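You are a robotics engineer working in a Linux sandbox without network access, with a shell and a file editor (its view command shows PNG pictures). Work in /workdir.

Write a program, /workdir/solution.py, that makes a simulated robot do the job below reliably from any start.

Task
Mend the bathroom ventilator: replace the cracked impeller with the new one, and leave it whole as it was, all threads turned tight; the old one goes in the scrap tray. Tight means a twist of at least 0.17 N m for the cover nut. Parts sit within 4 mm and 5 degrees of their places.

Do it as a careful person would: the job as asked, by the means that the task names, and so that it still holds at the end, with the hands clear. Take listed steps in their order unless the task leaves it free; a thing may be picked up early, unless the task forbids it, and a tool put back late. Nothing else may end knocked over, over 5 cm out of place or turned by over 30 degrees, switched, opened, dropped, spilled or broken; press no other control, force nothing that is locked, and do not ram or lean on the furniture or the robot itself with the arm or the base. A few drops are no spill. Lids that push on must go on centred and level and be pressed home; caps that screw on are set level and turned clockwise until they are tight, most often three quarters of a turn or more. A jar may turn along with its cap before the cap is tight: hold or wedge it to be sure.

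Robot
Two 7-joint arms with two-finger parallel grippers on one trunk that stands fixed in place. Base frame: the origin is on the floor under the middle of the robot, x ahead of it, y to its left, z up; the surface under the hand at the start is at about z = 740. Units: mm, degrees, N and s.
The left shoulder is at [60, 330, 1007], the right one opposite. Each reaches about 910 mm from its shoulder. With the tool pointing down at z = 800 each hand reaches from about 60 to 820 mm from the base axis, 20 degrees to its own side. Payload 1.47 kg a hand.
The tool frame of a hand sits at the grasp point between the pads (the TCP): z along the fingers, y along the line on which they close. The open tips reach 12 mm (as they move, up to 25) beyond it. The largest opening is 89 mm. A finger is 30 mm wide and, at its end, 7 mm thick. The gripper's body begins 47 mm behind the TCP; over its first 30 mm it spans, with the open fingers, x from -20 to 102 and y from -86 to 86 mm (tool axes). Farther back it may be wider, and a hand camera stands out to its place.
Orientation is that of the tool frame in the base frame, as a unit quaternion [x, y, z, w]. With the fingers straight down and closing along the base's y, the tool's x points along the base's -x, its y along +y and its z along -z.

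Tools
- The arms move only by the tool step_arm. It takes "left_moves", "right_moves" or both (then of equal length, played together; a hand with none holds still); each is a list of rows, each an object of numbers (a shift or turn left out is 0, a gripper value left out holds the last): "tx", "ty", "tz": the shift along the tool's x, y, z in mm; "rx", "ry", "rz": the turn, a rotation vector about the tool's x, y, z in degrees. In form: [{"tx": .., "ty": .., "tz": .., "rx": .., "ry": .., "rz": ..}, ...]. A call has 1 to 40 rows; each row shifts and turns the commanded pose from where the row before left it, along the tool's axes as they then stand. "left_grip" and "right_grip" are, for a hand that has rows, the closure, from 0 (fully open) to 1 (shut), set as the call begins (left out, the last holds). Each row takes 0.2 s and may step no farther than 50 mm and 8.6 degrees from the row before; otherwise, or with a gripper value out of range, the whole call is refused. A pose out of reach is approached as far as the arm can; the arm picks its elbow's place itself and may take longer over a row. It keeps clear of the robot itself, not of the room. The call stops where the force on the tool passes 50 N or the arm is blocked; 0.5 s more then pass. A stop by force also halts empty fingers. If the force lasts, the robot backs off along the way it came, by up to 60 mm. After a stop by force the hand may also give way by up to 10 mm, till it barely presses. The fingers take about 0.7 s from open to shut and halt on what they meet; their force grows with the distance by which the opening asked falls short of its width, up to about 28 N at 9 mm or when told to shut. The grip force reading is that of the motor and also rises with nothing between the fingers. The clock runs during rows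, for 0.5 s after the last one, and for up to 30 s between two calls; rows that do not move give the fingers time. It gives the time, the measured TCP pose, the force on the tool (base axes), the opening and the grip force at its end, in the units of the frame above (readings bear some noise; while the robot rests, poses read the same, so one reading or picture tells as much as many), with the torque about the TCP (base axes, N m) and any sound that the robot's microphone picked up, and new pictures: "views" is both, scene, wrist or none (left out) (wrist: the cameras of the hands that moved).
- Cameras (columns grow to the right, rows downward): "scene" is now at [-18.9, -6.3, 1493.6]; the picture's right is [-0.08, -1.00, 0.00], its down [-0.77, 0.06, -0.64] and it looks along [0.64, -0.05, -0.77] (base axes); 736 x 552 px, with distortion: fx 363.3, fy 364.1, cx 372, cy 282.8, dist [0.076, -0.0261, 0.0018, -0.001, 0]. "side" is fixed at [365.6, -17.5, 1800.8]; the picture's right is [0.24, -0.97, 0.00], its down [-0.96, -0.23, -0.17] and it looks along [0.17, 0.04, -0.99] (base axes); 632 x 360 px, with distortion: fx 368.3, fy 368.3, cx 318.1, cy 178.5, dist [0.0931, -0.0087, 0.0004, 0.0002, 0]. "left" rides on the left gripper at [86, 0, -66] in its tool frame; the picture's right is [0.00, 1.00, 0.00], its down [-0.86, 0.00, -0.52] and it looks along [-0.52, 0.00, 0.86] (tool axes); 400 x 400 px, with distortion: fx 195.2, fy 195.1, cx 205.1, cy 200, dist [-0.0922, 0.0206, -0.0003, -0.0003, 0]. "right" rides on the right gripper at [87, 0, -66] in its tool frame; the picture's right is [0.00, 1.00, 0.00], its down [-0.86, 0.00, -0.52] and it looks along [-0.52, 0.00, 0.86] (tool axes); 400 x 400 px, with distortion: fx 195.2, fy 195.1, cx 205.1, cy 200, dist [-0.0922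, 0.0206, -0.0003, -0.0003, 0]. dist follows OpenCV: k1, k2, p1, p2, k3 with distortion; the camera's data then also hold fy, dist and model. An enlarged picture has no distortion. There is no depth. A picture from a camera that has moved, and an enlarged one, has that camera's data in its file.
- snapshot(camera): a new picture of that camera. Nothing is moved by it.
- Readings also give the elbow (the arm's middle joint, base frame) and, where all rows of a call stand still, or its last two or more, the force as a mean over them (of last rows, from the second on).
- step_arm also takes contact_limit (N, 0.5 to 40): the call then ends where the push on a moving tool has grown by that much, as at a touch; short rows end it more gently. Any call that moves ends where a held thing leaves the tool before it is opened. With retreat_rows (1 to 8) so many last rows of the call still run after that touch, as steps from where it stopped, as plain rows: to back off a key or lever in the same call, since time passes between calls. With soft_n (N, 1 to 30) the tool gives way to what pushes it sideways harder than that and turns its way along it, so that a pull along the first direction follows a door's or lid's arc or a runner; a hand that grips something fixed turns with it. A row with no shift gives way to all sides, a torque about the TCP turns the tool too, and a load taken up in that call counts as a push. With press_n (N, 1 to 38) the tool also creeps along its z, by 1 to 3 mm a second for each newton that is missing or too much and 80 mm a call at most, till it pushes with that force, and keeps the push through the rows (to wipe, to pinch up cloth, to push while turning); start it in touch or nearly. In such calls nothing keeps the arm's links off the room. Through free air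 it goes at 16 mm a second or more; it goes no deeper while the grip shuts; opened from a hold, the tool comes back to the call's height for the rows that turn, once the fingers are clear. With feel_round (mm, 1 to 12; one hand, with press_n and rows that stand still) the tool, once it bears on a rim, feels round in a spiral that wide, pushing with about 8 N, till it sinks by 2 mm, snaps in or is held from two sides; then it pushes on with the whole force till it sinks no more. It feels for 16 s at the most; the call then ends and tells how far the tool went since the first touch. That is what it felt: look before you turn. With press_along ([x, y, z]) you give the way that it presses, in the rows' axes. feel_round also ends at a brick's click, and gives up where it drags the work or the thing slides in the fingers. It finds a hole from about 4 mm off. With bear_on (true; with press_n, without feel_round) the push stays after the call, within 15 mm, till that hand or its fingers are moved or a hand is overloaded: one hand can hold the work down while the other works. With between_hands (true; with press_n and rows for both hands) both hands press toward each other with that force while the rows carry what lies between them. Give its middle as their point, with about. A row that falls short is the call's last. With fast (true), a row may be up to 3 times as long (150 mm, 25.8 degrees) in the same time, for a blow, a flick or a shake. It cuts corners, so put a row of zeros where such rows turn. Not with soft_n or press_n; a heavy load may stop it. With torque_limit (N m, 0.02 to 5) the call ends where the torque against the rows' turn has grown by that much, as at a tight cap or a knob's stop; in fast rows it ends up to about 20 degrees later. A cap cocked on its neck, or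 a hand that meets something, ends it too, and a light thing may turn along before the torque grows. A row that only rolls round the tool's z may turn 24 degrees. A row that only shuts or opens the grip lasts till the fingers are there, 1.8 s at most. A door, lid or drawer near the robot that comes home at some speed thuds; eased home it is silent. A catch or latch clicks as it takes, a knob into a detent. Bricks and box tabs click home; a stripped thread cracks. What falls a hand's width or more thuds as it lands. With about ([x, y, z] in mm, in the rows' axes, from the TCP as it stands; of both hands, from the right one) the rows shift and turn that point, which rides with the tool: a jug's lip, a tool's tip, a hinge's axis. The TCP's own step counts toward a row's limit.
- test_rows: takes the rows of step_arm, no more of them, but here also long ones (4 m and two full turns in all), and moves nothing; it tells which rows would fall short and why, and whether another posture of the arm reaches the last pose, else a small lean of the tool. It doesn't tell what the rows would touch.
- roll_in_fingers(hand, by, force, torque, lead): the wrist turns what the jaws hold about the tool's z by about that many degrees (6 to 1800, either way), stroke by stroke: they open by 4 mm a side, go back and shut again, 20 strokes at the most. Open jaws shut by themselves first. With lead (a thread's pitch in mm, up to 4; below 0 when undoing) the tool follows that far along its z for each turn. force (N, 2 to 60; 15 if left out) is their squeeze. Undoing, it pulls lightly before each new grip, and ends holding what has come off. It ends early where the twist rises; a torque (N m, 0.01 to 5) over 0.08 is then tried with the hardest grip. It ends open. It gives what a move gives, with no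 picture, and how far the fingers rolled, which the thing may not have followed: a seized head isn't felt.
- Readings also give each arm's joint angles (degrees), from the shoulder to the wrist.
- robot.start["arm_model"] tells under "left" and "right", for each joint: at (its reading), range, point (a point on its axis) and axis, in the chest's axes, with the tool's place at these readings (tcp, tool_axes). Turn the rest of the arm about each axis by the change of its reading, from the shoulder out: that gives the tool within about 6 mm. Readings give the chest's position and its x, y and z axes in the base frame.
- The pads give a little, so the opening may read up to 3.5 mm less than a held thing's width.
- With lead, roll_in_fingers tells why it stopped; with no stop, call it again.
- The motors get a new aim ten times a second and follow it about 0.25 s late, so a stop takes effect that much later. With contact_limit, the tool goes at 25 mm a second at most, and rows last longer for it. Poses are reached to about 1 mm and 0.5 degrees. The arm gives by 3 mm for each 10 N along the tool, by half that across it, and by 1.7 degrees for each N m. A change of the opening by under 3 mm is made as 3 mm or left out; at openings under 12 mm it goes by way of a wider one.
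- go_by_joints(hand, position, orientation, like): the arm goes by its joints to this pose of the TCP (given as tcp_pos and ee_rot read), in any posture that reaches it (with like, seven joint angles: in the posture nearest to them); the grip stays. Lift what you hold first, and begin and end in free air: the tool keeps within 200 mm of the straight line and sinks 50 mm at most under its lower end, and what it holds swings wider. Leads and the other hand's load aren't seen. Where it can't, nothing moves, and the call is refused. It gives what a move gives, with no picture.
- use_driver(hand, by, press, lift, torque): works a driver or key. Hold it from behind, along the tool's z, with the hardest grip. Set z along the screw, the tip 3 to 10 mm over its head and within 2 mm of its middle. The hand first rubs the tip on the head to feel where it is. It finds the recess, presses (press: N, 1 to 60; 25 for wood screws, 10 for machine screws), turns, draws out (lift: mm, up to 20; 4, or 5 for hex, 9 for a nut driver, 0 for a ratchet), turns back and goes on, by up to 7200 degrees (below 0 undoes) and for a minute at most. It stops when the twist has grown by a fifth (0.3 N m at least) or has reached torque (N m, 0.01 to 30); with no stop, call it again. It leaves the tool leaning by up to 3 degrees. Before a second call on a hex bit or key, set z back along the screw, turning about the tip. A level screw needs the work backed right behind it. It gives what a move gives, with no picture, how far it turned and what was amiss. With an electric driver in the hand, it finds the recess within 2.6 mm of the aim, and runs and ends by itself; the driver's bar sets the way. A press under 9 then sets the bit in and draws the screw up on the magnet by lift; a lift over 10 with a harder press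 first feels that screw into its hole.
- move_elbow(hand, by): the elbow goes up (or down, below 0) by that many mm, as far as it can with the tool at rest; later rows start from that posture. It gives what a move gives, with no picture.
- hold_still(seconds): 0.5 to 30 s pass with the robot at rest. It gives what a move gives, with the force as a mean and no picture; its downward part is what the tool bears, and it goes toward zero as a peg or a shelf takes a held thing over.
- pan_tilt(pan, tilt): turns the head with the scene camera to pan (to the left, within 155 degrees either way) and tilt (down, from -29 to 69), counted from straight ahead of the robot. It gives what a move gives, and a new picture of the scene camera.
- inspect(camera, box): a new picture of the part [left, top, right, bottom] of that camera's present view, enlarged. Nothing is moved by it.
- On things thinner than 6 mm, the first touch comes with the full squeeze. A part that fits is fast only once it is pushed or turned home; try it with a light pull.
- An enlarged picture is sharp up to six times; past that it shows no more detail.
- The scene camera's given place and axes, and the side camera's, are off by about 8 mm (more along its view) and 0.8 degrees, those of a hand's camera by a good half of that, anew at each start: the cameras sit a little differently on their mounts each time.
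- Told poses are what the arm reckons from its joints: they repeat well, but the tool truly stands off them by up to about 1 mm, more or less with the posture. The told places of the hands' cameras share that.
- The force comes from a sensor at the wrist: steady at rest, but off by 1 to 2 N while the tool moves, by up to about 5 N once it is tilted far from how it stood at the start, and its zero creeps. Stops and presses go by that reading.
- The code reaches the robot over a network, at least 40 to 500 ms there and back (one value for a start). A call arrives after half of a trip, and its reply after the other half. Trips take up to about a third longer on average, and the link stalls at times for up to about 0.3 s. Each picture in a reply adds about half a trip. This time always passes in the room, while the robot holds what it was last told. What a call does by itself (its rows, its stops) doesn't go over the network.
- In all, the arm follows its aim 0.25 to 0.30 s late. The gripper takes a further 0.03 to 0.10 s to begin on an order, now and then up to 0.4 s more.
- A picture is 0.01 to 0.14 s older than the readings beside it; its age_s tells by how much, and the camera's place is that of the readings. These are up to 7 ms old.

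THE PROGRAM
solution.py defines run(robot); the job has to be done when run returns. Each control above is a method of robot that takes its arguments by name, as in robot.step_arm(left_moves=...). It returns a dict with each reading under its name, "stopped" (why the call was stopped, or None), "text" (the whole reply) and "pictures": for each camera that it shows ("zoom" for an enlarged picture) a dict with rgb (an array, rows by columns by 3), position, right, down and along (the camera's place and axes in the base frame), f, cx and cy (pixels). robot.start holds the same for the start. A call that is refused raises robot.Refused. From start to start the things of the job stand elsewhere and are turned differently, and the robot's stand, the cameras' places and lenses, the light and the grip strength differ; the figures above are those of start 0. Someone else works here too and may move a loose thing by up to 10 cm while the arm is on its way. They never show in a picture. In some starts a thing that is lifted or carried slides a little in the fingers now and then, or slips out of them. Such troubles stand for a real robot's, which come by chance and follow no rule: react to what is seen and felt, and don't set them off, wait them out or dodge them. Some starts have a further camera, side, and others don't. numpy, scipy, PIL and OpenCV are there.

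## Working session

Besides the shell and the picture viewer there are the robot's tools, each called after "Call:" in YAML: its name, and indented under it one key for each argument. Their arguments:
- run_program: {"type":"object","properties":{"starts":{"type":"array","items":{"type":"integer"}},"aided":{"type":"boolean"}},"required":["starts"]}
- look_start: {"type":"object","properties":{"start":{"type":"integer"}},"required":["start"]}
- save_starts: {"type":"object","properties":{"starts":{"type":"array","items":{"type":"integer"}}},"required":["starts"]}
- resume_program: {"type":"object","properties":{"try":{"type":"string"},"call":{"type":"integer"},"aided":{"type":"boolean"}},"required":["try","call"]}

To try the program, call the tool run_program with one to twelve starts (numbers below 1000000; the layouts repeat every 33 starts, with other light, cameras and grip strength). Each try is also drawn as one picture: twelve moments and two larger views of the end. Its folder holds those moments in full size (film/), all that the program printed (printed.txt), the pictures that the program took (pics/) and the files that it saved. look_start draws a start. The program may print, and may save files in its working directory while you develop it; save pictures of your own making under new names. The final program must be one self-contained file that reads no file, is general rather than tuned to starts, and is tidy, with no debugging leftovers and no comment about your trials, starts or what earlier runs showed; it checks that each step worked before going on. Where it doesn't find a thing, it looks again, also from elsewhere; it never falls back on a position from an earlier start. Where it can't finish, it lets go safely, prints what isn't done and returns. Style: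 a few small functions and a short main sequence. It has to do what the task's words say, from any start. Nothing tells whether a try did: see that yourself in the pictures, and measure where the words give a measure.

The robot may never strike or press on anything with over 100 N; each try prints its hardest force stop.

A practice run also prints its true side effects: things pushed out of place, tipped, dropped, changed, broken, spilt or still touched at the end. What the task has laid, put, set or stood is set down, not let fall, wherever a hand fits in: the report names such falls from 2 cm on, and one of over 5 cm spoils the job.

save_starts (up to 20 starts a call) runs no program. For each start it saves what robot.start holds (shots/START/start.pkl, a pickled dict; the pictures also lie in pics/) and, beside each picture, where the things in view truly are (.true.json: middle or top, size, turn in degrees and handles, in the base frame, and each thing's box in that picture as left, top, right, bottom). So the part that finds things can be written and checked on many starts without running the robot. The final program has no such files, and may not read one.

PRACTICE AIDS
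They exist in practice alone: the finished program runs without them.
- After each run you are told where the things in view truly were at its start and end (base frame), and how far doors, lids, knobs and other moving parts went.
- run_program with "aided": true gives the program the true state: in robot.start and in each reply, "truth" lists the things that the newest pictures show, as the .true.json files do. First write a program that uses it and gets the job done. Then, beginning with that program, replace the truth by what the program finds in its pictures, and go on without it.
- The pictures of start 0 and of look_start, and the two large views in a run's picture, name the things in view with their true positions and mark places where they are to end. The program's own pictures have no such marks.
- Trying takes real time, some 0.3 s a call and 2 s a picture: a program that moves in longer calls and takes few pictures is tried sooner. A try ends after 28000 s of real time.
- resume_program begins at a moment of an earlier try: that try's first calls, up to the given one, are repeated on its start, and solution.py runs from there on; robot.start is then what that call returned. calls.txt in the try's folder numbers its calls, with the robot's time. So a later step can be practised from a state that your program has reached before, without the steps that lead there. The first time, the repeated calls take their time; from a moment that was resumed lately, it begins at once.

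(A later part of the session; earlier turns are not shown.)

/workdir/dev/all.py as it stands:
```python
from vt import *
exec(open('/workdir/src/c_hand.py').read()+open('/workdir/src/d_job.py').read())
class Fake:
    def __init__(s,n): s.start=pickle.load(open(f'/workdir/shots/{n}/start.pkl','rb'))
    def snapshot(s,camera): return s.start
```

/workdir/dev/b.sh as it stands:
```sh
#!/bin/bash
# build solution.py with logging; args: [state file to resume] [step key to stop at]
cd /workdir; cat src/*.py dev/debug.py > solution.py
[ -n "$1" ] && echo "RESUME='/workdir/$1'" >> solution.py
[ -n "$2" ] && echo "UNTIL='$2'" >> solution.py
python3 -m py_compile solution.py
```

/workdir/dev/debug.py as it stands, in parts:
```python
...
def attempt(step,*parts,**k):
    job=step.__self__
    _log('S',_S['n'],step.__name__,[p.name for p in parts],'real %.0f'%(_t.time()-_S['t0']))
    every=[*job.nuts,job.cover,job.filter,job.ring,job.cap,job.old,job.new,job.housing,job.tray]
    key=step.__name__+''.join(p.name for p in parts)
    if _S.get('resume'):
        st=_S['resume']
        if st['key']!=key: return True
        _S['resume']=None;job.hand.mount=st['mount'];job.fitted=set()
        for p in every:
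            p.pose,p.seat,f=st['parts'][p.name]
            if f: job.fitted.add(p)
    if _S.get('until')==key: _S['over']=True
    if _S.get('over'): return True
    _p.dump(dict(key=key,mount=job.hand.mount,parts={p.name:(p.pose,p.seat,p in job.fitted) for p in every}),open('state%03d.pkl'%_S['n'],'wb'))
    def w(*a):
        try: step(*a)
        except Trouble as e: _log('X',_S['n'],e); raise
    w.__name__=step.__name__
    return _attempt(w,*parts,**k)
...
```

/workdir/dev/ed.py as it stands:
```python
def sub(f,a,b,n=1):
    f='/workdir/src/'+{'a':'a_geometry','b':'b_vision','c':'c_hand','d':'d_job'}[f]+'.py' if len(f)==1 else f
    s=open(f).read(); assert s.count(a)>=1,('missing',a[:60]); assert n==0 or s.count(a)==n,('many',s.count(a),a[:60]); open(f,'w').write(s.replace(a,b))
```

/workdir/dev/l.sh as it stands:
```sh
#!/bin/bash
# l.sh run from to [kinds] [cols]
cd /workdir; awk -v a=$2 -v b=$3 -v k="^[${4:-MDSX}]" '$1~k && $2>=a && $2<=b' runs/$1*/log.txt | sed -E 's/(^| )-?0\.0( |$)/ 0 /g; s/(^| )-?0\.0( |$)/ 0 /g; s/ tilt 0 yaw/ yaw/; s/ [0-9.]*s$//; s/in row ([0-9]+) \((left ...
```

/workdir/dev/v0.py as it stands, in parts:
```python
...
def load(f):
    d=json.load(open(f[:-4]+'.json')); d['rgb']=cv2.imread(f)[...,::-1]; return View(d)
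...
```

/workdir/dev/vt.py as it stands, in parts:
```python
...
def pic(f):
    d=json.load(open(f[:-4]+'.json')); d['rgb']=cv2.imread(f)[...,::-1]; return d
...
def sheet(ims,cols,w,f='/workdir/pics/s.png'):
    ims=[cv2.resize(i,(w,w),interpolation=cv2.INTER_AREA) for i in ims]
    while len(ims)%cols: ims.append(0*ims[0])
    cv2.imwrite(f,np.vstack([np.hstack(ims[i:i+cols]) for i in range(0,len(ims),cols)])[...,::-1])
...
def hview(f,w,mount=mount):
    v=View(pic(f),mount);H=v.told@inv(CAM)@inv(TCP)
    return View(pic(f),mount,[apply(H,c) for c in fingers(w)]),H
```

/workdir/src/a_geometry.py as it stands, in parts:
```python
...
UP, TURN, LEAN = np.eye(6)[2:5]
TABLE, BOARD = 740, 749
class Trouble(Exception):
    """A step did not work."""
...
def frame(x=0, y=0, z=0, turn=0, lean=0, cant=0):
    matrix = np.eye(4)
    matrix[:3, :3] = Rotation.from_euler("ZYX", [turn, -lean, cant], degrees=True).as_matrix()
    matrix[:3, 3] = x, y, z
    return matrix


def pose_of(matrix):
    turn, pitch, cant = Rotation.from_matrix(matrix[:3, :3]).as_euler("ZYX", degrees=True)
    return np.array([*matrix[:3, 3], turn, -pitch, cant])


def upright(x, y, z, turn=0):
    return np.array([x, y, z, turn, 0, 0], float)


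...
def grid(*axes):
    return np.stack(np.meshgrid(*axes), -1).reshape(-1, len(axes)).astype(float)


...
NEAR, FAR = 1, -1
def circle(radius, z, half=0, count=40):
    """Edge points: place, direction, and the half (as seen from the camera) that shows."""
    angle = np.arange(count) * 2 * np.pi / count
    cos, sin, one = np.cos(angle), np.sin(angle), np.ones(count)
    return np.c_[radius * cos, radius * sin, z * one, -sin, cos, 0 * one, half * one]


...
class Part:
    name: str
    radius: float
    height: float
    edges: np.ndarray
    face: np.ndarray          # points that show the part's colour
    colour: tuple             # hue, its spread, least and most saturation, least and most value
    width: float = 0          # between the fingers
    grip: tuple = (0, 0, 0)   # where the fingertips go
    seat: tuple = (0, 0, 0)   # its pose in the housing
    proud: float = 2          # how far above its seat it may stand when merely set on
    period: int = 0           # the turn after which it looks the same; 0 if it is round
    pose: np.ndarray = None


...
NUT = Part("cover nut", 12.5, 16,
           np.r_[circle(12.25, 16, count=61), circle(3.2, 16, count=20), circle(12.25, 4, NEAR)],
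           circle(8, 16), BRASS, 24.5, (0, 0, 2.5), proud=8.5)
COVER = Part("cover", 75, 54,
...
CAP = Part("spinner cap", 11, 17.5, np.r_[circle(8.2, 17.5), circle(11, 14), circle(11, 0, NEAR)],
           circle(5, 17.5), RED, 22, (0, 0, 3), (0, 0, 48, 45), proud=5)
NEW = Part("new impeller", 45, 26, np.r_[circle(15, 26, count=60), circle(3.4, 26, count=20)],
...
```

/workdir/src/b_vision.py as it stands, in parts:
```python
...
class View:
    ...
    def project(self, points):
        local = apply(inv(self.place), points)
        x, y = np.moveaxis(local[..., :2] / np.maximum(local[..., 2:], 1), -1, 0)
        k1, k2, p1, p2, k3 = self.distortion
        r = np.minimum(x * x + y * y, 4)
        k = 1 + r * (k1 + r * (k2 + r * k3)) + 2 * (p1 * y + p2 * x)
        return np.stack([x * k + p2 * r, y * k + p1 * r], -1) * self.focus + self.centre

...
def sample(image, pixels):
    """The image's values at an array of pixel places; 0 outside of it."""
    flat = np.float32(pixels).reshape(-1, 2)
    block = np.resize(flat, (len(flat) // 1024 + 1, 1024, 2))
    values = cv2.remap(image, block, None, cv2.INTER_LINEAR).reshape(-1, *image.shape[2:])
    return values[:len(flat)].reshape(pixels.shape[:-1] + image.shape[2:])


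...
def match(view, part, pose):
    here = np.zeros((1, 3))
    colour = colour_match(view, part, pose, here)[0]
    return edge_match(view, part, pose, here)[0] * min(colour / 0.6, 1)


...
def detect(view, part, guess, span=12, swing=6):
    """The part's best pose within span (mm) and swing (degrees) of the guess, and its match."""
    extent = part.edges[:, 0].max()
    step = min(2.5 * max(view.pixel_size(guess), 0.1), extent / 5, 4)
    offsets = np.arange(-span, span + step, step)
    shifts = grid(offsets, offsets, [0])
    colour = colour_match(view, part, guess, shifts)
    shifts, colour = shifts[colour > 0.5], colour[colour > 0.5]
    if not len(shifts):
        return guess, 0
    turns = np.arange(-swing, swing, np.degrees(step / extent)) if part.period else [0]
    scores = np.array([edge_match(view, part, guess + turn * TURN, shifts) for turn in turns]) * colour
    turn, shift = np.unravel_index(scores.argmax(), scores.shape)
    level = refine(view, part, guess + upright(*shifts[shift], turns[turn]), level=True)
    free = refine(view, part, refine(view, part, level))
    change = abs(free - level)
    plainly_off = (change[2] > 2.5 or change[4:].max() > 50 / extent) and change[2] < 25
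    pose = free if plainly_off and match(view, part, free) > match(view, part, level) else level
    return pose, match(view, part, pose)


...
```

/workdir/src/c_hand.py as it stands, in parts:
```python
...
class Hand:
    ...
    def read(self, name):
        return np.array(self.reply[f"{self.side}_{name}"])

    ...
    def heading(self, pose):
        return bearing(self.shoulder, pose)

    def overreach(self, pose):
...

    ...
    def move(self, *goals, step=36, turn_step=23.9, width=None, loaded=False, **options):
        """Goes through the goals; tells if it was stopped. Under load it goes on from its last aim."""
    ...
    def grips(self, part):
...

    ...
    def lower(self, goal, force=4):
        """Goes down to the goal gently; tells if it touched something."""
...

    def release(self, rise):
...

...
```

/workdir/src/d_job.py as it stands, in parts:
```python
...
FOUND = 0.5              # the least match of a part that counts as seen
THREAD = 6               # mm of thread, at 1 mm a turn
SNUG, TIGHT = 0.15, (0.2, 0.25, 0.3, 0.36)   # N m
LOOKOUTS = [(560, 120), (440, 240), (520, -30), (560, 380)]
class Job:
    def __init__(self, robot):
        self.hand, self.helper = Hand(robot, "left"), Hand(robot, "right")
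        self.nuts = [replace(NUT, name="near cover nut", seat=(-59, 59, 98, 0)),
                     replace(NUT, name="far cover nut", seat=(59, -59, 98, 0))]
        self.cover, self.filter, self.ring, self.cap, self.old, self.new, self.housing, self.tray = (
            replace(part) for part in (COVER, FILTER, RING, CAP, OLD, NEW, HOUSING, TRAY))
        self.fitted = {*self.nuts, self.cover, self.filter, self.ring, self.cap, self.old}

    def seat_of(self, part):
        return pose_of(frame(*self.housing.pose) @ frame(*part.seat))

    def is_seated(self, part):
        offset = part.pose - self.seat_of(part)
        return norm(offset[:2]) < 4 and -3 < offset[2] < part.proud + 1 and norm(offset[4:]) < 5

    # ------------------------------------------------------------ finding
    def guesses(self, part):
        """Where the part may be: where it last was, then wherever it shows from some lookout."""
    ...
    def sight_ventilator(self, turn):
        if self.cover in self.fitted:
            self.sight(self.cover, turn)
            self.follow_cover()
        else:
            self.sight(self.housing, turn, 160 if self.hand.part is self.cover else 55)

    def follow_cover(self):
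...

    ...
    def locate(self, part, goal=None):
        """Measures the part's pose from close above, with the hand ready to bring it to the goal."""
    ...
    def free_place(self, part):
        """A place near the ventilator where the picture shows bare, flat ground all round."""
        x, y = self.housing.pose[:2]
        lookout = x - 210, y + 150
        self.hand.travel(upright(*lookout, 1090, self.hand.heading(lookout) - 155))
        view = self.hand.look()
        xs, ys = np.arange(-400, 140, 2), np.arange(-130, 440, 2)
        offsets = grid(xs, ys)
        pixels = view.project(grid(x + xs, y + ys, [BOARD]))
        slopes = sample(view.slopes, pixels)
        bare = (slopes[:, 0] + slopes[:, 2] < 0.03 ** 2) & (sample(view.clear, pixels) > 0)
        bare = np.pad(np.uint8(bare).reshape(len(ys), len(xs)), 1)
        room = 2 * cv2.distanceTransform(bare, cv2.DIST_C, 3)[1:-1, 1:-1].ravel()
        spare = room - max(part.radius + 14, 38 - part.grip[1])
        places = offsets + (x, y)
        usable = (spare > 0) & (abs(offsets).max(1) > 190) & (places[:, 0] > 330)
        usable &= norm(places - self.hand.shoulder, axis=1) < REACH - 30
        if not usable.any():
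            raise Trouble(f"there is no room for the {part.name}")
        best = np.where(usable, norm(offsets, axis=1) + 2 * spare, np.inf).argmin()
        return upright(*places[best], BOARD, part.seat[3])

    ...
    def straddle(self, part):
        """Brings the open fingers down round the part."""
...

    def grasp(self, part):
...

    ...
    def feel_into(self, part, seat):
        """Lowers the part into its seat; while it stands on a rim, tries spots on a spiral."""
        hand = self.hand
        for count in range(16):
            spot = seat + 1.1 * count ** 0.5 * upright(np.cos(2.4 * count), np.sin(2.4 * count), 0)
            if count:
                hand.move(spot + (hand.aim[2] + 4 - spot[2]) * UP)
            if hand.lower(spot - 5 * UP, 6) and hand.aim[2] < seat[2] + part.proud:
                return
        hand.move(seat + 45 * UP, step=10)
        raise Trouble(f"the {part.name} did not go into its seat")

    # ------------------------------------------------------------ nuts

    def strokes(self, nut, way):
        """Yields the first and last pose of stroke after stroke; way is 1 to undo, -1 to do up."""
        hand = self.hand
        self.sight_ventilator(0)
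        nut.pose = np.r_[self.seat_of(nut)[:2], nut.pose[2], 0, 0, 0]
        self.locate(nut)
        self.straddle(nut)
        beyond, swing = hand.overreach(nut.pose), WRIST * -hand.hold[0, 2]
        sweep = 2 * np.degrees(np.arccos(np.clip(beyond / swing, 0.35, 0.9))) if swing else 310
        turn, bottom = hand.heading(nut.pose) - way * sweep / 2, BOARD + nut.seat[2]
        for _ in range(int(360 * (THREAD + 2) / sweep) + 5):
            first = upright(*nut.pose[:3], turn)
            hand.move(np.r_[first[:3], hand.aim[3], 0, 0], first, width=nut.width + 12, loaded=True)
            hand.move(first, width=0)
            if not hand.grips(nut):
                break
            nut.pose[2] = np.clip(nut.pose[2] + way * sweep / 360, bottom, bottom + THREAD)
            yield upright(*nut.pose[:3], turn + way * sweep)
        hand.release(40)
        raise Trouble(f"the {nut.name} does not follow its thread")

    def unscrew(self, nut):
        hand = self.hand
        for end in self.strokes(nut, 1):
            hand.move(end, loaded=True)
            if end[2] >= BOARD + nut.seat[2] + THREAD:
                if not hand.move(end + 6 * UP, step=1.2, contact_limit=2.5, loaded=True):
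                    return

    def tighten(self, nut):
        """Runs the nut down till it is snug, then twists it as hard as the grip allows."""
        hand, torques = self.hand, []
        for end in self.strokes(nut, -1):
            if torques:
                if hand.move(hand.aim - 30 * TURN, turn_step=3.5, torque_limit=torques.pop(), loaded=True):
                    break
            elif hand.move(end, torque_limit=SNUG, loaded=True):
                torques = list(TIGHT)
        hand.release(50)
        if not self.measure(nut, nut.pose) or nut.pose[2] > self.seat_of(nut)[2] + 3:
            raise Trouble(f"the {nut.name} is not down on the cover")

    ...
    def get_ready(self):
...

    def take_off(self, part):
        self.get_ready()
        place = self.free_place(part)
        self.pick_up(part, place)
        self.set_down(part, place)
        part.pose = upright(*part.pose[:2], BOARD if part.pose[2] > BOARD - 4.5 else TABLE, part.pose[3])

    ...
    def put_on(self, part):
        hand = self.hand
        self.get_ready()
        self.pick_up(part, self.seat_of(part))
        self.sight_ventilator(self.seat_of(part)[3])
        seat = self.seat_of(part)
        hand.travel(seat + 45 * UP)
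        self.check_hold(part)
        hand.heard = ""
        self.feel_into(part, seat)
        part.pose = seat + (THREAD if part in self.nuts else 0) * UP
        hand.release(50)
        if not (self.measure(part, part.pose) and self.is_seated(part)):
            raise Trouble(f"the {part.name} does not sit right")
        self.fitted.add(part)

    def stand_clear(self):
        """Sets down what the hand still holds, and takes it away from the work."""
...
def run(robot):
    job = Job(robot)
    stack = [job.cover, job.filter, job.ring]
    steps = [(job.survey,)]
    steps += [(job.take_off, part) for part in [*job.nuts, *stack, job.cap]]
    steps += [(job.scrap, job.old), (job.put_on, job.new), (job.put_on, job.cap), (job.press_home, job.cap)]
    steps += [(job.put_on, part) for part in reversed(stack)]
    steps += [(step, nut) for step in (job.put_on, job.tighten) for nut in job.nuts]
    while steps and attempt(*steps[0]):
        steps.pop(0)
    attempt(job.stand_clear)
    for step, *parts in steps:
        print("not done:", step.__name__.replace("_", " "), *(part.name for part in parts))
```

```bash
cd /workdir/dev && cat > t7.py <<'E'
from all import *
import re
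def lookouts(run):
    d=glob.glob(f'/workdir/runs/{run}*')[0]
    mount=pickle.load(open(sorted(glob.glob(d+'/state*.pkl'))[1],'rb'))['mount']
    for f in sorted(glob.glob(d+'/pics/*_left.png')):
        p=pic(f)
        if abs(p['position'][2]-1180)<8 and '/000_' not in f: yield f,mount
if __name__=='__main__':
  ims=[]
  for run,ks,(x,y) in (('018_start5',(1,5,6),(695,140)),('018_start13',(4,),(695,90)),('017',(4,),(645,140))):
    L=list(lookouts(run))
    for k in ks:
        v,H=hview(L[k][0],40,L[k][1])
        xs, ys = np.arange(-400, 140, 2), np.arange(-130, 440, 2)
        px=v.project(grid(x+xs,y+ys,[BOARD]));sl=sample(v.slopes,px);rgb=sample(v.rgb,px)
        bare=(sl[:,0]+sl[:,2]<.03**2)&(sample(v.clear,px)>0)
        a=rgb.reshape(len(ys),len(xs),3);b=np.where(bare[:,None],rgb,[255,0,0]).reshape(a.shape)
        ims+=[np.uint8(np.transpose(i,(1,0,2))[::-1,::-1]).copy() for i in(a,b)]
  sheet(ims[::2]+ims[1::2],5,300)
E
python3 t7.py
```

```text
(no output)
```

View /workdir/pics/s.png

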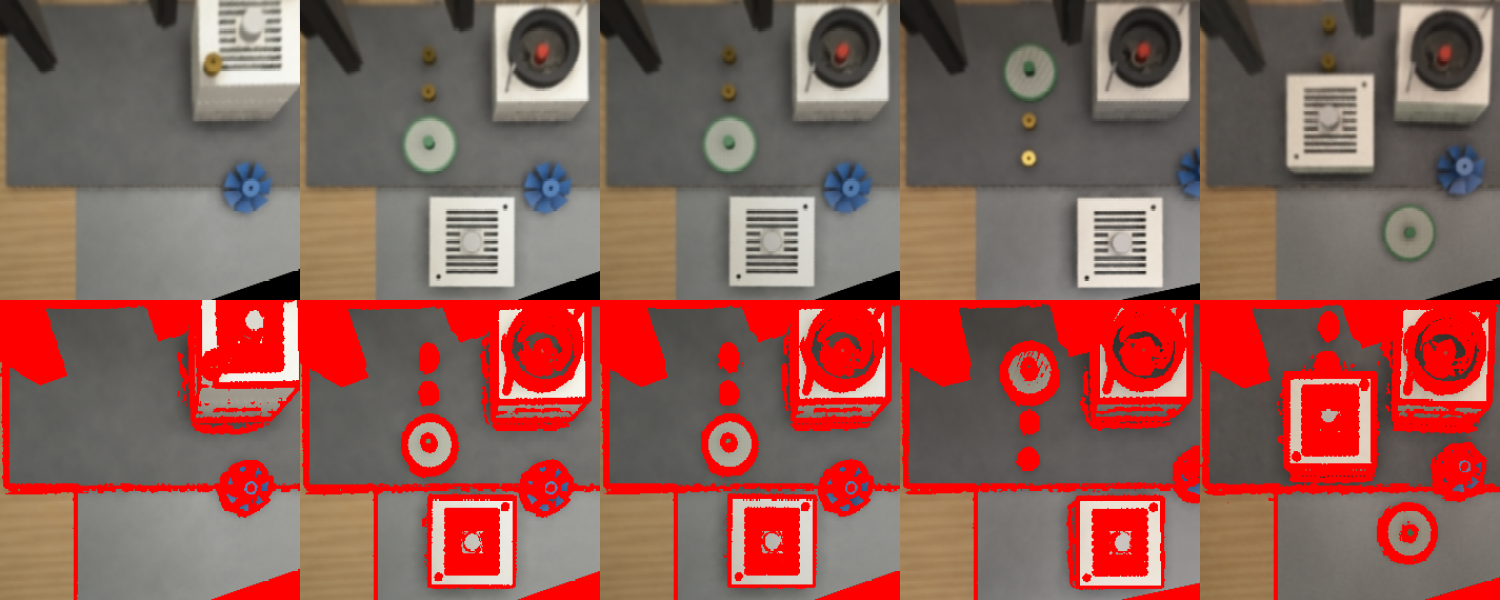

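```bash
cd /workdir/dev && cat > t8.py <<'E'
from t7 import *
ims=[]
for wgt in (0,3,8):
  for run,(x,y),imp in (('018_start5',(650,154),(493,111)),('018_start13',(634,116),(520,-37)),('017',(645,140),None)):
    L=list(lookouts(run));v,H=hview(L[0][0],88,L[0][1])
    xs, ys = np.arange(-400, 140, 2), np.arange(-160, 520, 2)
    offsets=grid(xs,ys);places=offsets+(x,y)
    px=v.project(grid(x+xs,y+ys,[BOARD]));sl=sample(v.slopes,px);rgb=sample(v.rgb,px)
    bare0=(sl[:,0]+sl[:,2]<.03**2)&(sample(v.clear,px)>0)
    col=np.where(bare0[:,None],rgb,[255,0,0])
    for i,(need,r) in enumerate([(59,45),(38,13),(38,13),(89,75),(65,51),(79,56),(38,11),(79,56)]):
        if i==0 and not imp: continue
        bare=np.pad(np.uint8(bare0).reshape(len(ys),len(xs)),1)
        room=2*cv2.distanceTransform(bare,cv2.DIST_C,3)[1:-1,1:-1]
        usable=(room.ravel()>need)&(abs(offsets).max(1)>180)&(places[:,0]>330)&(norm(places-(60,330),axis=1)<670)
        cost=norm(offsets,axis=1)+wgt*cv2.blur(room,(60,60)).ravel()+2*room.ravel()
        if not usable.any(): print(wgt,run,'no room',i);continue
        p=places[np.where(usable,cost,np.inf).argmin()]
        m=(abs(places-p).max(1) if r==75 else norm(places-p,axis=1))<r+8
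        bare0&=~m;col[m]=[30*i,255-30*i,255]
  
    ims.append(np.uint8(np.transpose(col.reshape(len(ys),len(xs),3),(1,0,2))[::-1,::-1]).copy())
sheet(ims,3,270)
E
python3 t8.py
```

```text
0 018_start5 no room 7
0 017 no room 7
3 018_start5 no room 7
3 018_start13 no room 7
3 017 no room 7
8 017 no room 7
```

View /workdir/pics/s.png

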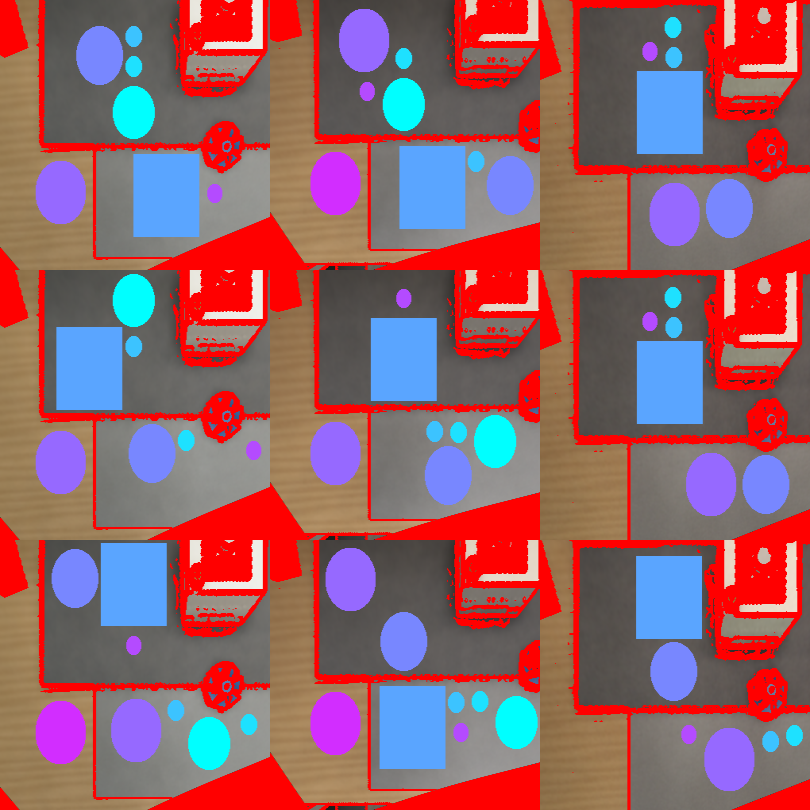

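```bash
cd /workdir && dev/l.sh 018_start5 312 336 MD 170 | sed -E 's/^M ([0-9]+) [0-9]+ l [a-z_]*\//\1 /' | grep -v "travel\|lift"; dev/l.sh 018_start5 265 280 MD 170 | sed -E 's/^M ([0-9]+) [0-9]+ l [a-z_]*\//\1 /'| grep -v "travel\|lift"; grep -h "heard" runs/018*/log.txt | sed -E 's/@.*\|F/F/'
```

```text
D 313 inlet ring 0.58 689.6 136.6 850.7 -89.4 0.2 0 |d -3.6 -1.2 0 0 0 0 |free 2.5 2.0 -1.7 0 -0.2 -0.4 |true 692 138 858 tilt 1 yaw -89.0 err -2.4 -1.4 1.7
314 check_hold @ 692.4 139.9 848.3 -89.4 0 -0.3 |e -0.9 0.3 -1.7 -0.1 |F -0.6 -0.3 -0.6 |T 0.00 |w 17.1 
315 lower @ 695.1 140.2 805.3 -88.9 -0.1 1.1 |e 1.9 0.6 5.3 0.4 |F -1.7 -0.3 4.1 |T 0.03 |w 17.1 
316 feel_into @ 693.4 140.2 804.9 -89.4 -0.1 0.2 |e 1.0 -0.1 0.9 -0.1 |F 0.7 0.4 4.9 |T 0.00 |w 17.1 
317 lower @ 693.1 140.2 804.8 -89.2 0 0.2 |e 0.7 -0.1 4.8 0 |F -0.4 0.1 0.3 |T 0.02 |w 17.5 r3 force  w 
318 release @ 693.1 140.2 804.8 -89.2 0 0.2 |e 0 0 0 0 |F 0 0.2 -0.4 |T 0.00 |w 33.1 
319 release @ 693.2 140.6 854.2 -89.2 0 0.2 |e 0.1 0.4 -0.6 0 |F -0.3 0.1 -0.8 |T 0.00 |w 33.1 
D 320 inlet ring 0.91 697.7 141.7 807.5 -89.2 -0.8 2.3 |d 4.4 2.1 2.5 0 -0.8 2.3 |free 0 0 0 0 0 0 |true 697 141 816 tilt 2 yaw -89.0 err 0.3 0.6 0.5
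D 322 inlet ring 0.91 697.1 141.7 807.5 -89.2 -0.8 2.3 |d -0.6 0 0 0 0 0 |free 0.1 0.1 -0.1 0 0 0 |true 697 141 816 tilt 2 yaw -89.0 err -0.3 0.5 0.5
324 lower @ 697.4 140.8 807.9 -89.6 -1.0 2.6 |e 0.3 -0.8 0.4 -0.3 |F -0.4 0 -0.5 |T 0.00 |w 33.1 
325 grasp @ 697.2 142.1 807.2 -89.2 -0.6 2.1 |e 0.1 0.4 -0.3 0.1 |F -0.4 -0.1 -0.5 |T -0.01 |w 17.1 
D 329 housing 0.94 693.3 140.0 749.0 0.8 0 0 |d 0.1 0.4 0 0.1 0 0 |free 0.1 -0.1 0.1 0 0.2 -0.2 |true 693 133 807 yaw -89.0 err 0.3 7.0 -28.0
D 331 inlet ring 0.80 693.5 141.2 849.1 -89.1 -0.4 0 |d -1.1 0.9 -3.3 0 -0.4 -0.2 |free 0 0 0 0 0 0 |true 694 140 858 tilt 1 yaw -87.0 err -0.5 1.2 0.1
332 check_hold @ 693.2 139.8 847.8 -89.7 0 -0.2 |e -0.1 -0.1 -2.2 -0.5 |F -0.2 -0.2 -1.0 |T 0.00 |w 17.1 
333 lower @ 694.3 140.0 803.5 -88.7 0 0.6 |e 0.9 0.1 3.5 0.5 |F -1.1 0.7 0.8 |T 0.04 |w 17.1 r16 force   
334 release @ 693.0 140.5 802.7 -88.7 0 0 |e -1.2 0.4 -0.9 0 |F -0.1 0.2 -0.3 |T 0.00 |w 33.1 
335 release @ 693.8 140.3 853.0 -88.7 0 0 |e -0.4 0.2 -0.6 0 |F -0.3 0 -0.7 |T 0.01 |w 33.1 
D 336 inlet ring 0.91 694.6 139.9 806.6 -89.2 0.2 1.7 |d 1.3 -0.1 1.6 0 0.2 1.7 |free 0 0 0 0 0 0 |true 694 139 815 tilt 2 yaw -87.0 err 0.4 0.9 0.6
D 266 new impeller 0.78 495.7 111.6 748.5 45.0 8.0 -7.7 |d 5.0 0.2 8.5 0 8.0 -7.7 |free 0 0 0 0 0 0 |true 493 111 761 tilt 11 yaw 119.0 err 0.2 0.6 0.2
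268 lower @ 495.7 111.2 748.7 44.8 7.7 -7.6 |e 0 -0.4 0.2 -0.2 |F -0.6 0 -0.3 |T 0.01 |w 46.0 
269 grasp @ 496.0 111.1 749.2 45.3 8.1 -8.0 |e 0.3 -0.5 0.7 0.3 |F -0.7 -0.3 0.1 |T 0.02 |w 28.9 
D 273 housing 0.95 692.8 139.6 749.0 0.8 0 0 |d 0 0.2 0 0.1 0 0 |free -0.1 0.1 -0.3 0 -0.2 0.1 |true 693 133 807 yaw -89.0 err -0.2 6.6 -28.0
D 275 new impeller 0.68 693.3 139.7 815.0 45.7 0.1 -0.2 |d 0.6 0 0 0 0 0 |free -0.4 -0.3 -0.6 0 0.1 0.1 |true 693 139 827 yaw 120.0 err 0.2 0.8 1.0
276 check_hold @ 693.7 140.0 816.5 45.7 0.1 -0.2 |e 0.9 0.5 0.5 -0.1 |F -0.4 0 -0.4 |T 0.00 |w 28.9 
277 lower @ 693.0 139.7 771.8 45.6 0.1 0.2 |e 0.2 0.1 5.8 -0.2 |F 0.4 -0.7 0.7 |T 0.00 |w 28.9 r16 force   
278 release @ 692.5 140.8 771.6 45.8 0.1 0.3 |e -0.5 1.1 -0.2 0.1 |F -0.2 0 -0.1 |T 0.00 |w 44.8 
279 release @ 692.4 140.8 821.8 45.8 0.1 0.3 |e -0.6 1.1 0 0.1 |F -0.3 0 -0.4 |T 0.00 |w 44.8 
D 280 new impeller 0.86 692.7 138.9 771.0 45.8 0 0 |d -0.1 -0.6 0 0 0 0 |free 0.2 0.2 0.4 0 0.1 0 |true 693 139 784 yaw 119.0 err -0.3 -0.1 0
M 208 506 l pick_up/pull_off F 0.1 0.1 0.3 |T 0.00 |w 21.8 |q 30 50 -16  ['heard: pop']
M 280 646 l press_home F -11.9 3.7 26.7 |T 0.03 |w 0.0 |q 40 55 -33  ['heard: snap']
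M 230 534 l pick_up/pull_off F -0.4 0.5 -0.2 |T 0.00 |w 22.0 |q 44 53 -45  ['heard: pop']
M 301 656 l press_home F -8.7 1.6 16.7 |T 0.02 |w 0.0 |q 29 47 -19  ['heard: snap']
```

```bash
cd /workdir/dev && cat > e1.py <<'E'
from ed import *
sub('a',"circle(12.25, 16, count=61), circle(3.2, 16, count=20), circle(12.25, 4, NEAR)","circle(12.1, 16, count=61), circle(3.2, 16, count=20), circle(12.1, 4.3, NEAR)")
sub('a',"proud: float = 2          # how far above its seat it may stand when merely set on","proud: float = 0          # how far above its seat it stands when merely set on")
sub('a',"proud=8.5","proud=6");sub('a',"proud=5)","proud=2)")
sub('b','''    plainly_off = (change[2] > 2.5 or change[4:].max() > 50 / extent) and change[2] < 25
    pose = free if plainly_off and match(view, part, free) > match(view, part, level) else level
''','''    plainly_off = change[2] > 3 or change[4:].max() > 50 / extent
    gain = match(view, part, free) - match(view, part, level)
    pose = free if change[2] < 25 and gain > (0 if plainly_off else 0.05) else level
''')
s=open('/workdir/src/d_job.py').read()
a=s.index("    def strokes(");b=s.index("    def tighten(")
s=s[:a]+'''    def strokes(self, nut, way):
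        """Grips the nut anew and yields the end of the stroke; way is 1 to undo, -1 to do up."""
        hand, bottom = self.hand, BOARD + nut.seat[2]
        self.sight_ventilator(0)
        nut.pose = upright(*self.seat_of(nut)[:2], nut.pose[2])
        self.locate(nut)
        self.straddle(nut)
        turn = hand.heading(nut.pose) - way * STROKE / 2
        for _ in range(nut.proud + (4 if way > 0 else 12)):
            first = upright(*nut.pose[:3], turn)
            hand.move(upright(*first[:3], hand.aim[3]), first, width=nut.width + 12, loaded=True)
            hand.move(first, width=0)
            if not hand.grips(nut):
                break
            nut.pose[2] = np.clip(nut.pose[2] + way * STROKE / 360, bottom, bottom + nut.proud)
            yield upright(*nut.pose[:3], turn + way * STROKE)
        hand.release(40)
        raise Trouble(f"the {nut.name} does not follow its thread")

    def unscrew(self, nut):
        """Turns the nut till a light pull lifts it."""
        hand = self.hand
        for end in self.strokes(nut, 1):
            hand.move(end, loaded=True)
            if end[2] >= BOARD + nut.seat[2] + nut.proud:
                hand.move(end + 6 * UP, step=1.2, contact_limit=4, loaded=True)
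                if hand.aim[2] > end[2] + 3:
                    return

'''+s[b:]
s=s.replace('''    def take_off(self, part):
        self.get_ready()
        place = self.free_place(part)
''','''    def draw_near(self):
        """Brings the far nut within reach of the upright hand, moving the new impeller aside."""
        far = pose_of(frame(*self.home) @ frame(*self.nuts[1].seat))
        way = (self.hand.shoulder - far[:2]) / norm(self.hand.shoulder - far[:2])
        self.berth = self.home + upright(*way * max(self.hand.overreach(far) + 8, 0), 0)
        if norm(self.berth - self.home) > PLACED:
            self.new.pose = next(self.guesses(self.new))
            if abs(self.new.pose - self.berth)[:2].max() < 150:
                self.take_off(self.new)
            self.slide(self.berth)

    def push_back(self):
        """Puts the ventilator back in its place, which is a new one if someone has moved it."""
        self.sight_ventilator(-90)
        moved = self.housing.pose - self.berth
        if norm(moved[:2]) > 25:
            self.home, self.berth = self.home + moved, self.housing.pose
        self.slide(self.home)

    def take_off(self, part):
        self.get_ready()
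        place = self.free_place(part)
''')
s=s.replace('''    # ------------------------------------------------------------ nuts
''','''    def slide(self, goal):
        """Slides the closed ventilator along the board by the cover's knob."""
        hand, cover = self.hand, self.cover
        for _ in range(3):
            self.sight_ventilator(-90)
            if norm((self.housing.pose - goal)[[0, 1, 3]]) < PLACED:
                return
            self.locate(cover)
            self.grasp(cover)
            end = pose_of(frame(*goal) @ frame(*cover.seat))
            hand.move(end, step=4, turn_step=1, contact_limit=15, loaded=True)
            cover.pose = hand.pose()
            hand.release(40)
        raise Trouble("the ventilator does not slide to its place")

    # ------------------------------------------------------------ nuts
''')
open('/workdir/src/d_job.py','w').write(s)
sub('d','''THREAD = 6               # mm of thread, at 1 mm a turn
''','''PLACED = 4               # mm and degrees within which the ventilator counts as in place
STROKE = 310             # degrees of the wrist; the thread rises by 1 mm a turn
''')
sub('d','''self.cap, self.old}
''','''self.cap, self.old}
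        self.home = self.berth = None   # where the housing belongs, and where it is worked on
''')
sub('d','''        offset = part.pose - self.seat_of(part)
        return norm(offset[:2]) < 4 and -3 < offset[2] < part.proud + 1 and norm(offset[4:]) < 5
''','''        offset = part.pose - self.seat_of(part) - part.proud * UP
        return norm(offset[:3]) < (4.5 if part.proud else 3) and norm(offset[4:]) < 4
''')
sub('d','''        self.follow_cover()
        for part in self.fitted:
''','''        self.follow_cover()
        self.home = self.berth = self.housing.pose
        for part in self.fitted:
''')
sub('d',"        x, y = self.housing.pose[:2]\n","        x, y = self.berth[:2]\n")
sub('d',"np.arange(-130, 440, 2)","np.arange(-160, 520, 2)")
sub('d','''38 - part.grip[1])''','''38, 32 - part.grip[1])''')
sub('d','''usable = (spare > 0) & (abs(offsets).max(1) > 190)''','''usable = (spare > -10) & (abs(offsets).max(1) > 185)''')
sub('d','''norm(offsets, axis=1) + 2 * spare, np.inf)''','''norm(offsets, axis=1) + np.maximum(2 * spare, -200 * spare), np.inf)''')
sub('d','''            spot = seat + 1.1 * count ** 0.5 * upright(np.cos(2.4 * count), np.sin(2.4 * count), 0)
            if count:
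                hand.move(spot + (hand.aim[2] + 4 - spot[2]) * UP)
            if hand.lower(spot - 5 * UP, 6) and hand.aim[2] < seat[2] + part.proud:
                return
''','''            offset = count ** 0.5 * np.array([1.3 * np.cos(2.4 * count), 0.9 * np.sin(2.4 * count)])
            spot = pose_of(frame(*seat) @ frame(*offset))
            over = [hand.aim + 3 * UP, spot + (hand.aim[2] + 3 - spot[2]) * UP] if count else []
            hand.move(hand.aim, *over, spot - 4 * UP, step=2.5, contact_limit=5, loaded=count > 0)
            if hand.aim[2] < seat[2] + part.proud + 2.5:
                return
''')
sub('d','''        part.pose = seat + (THREAD if part in self.nuts else 0) * UP
''','''        part.pose = seat + part.proud * UP
''')
sub('d','''            raise Trouble(f"the {part.name} does not sit right")
''','''            raise Trouble(f"the {part.name} does not sit right")
        if part is self.cover:
            part.seat = pose_of(inv(frame(*self.housing.pose)) @ frame(*part.pose))
''')
sub('d',"    steps = [(job.survey,)]\n","    steps = [(job.survey,), (job.draw_near,)]\n")
sub('d',"for nut in job.nuts]\n","for nut in job.nuts]\n    steps += [(job.push_back,)]\n")
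sub('/workdir/dev/debug.py',"job.fitted=set()","job.fitted=set();job.home,job.berth=st['home']")
sub('/workdir/dev/debug.py',"dict(key=key,","dict(key=key,home=(job.home,job.berth),")
E
python3 e1.py && ./b.sh
```

```text
(no output)
```

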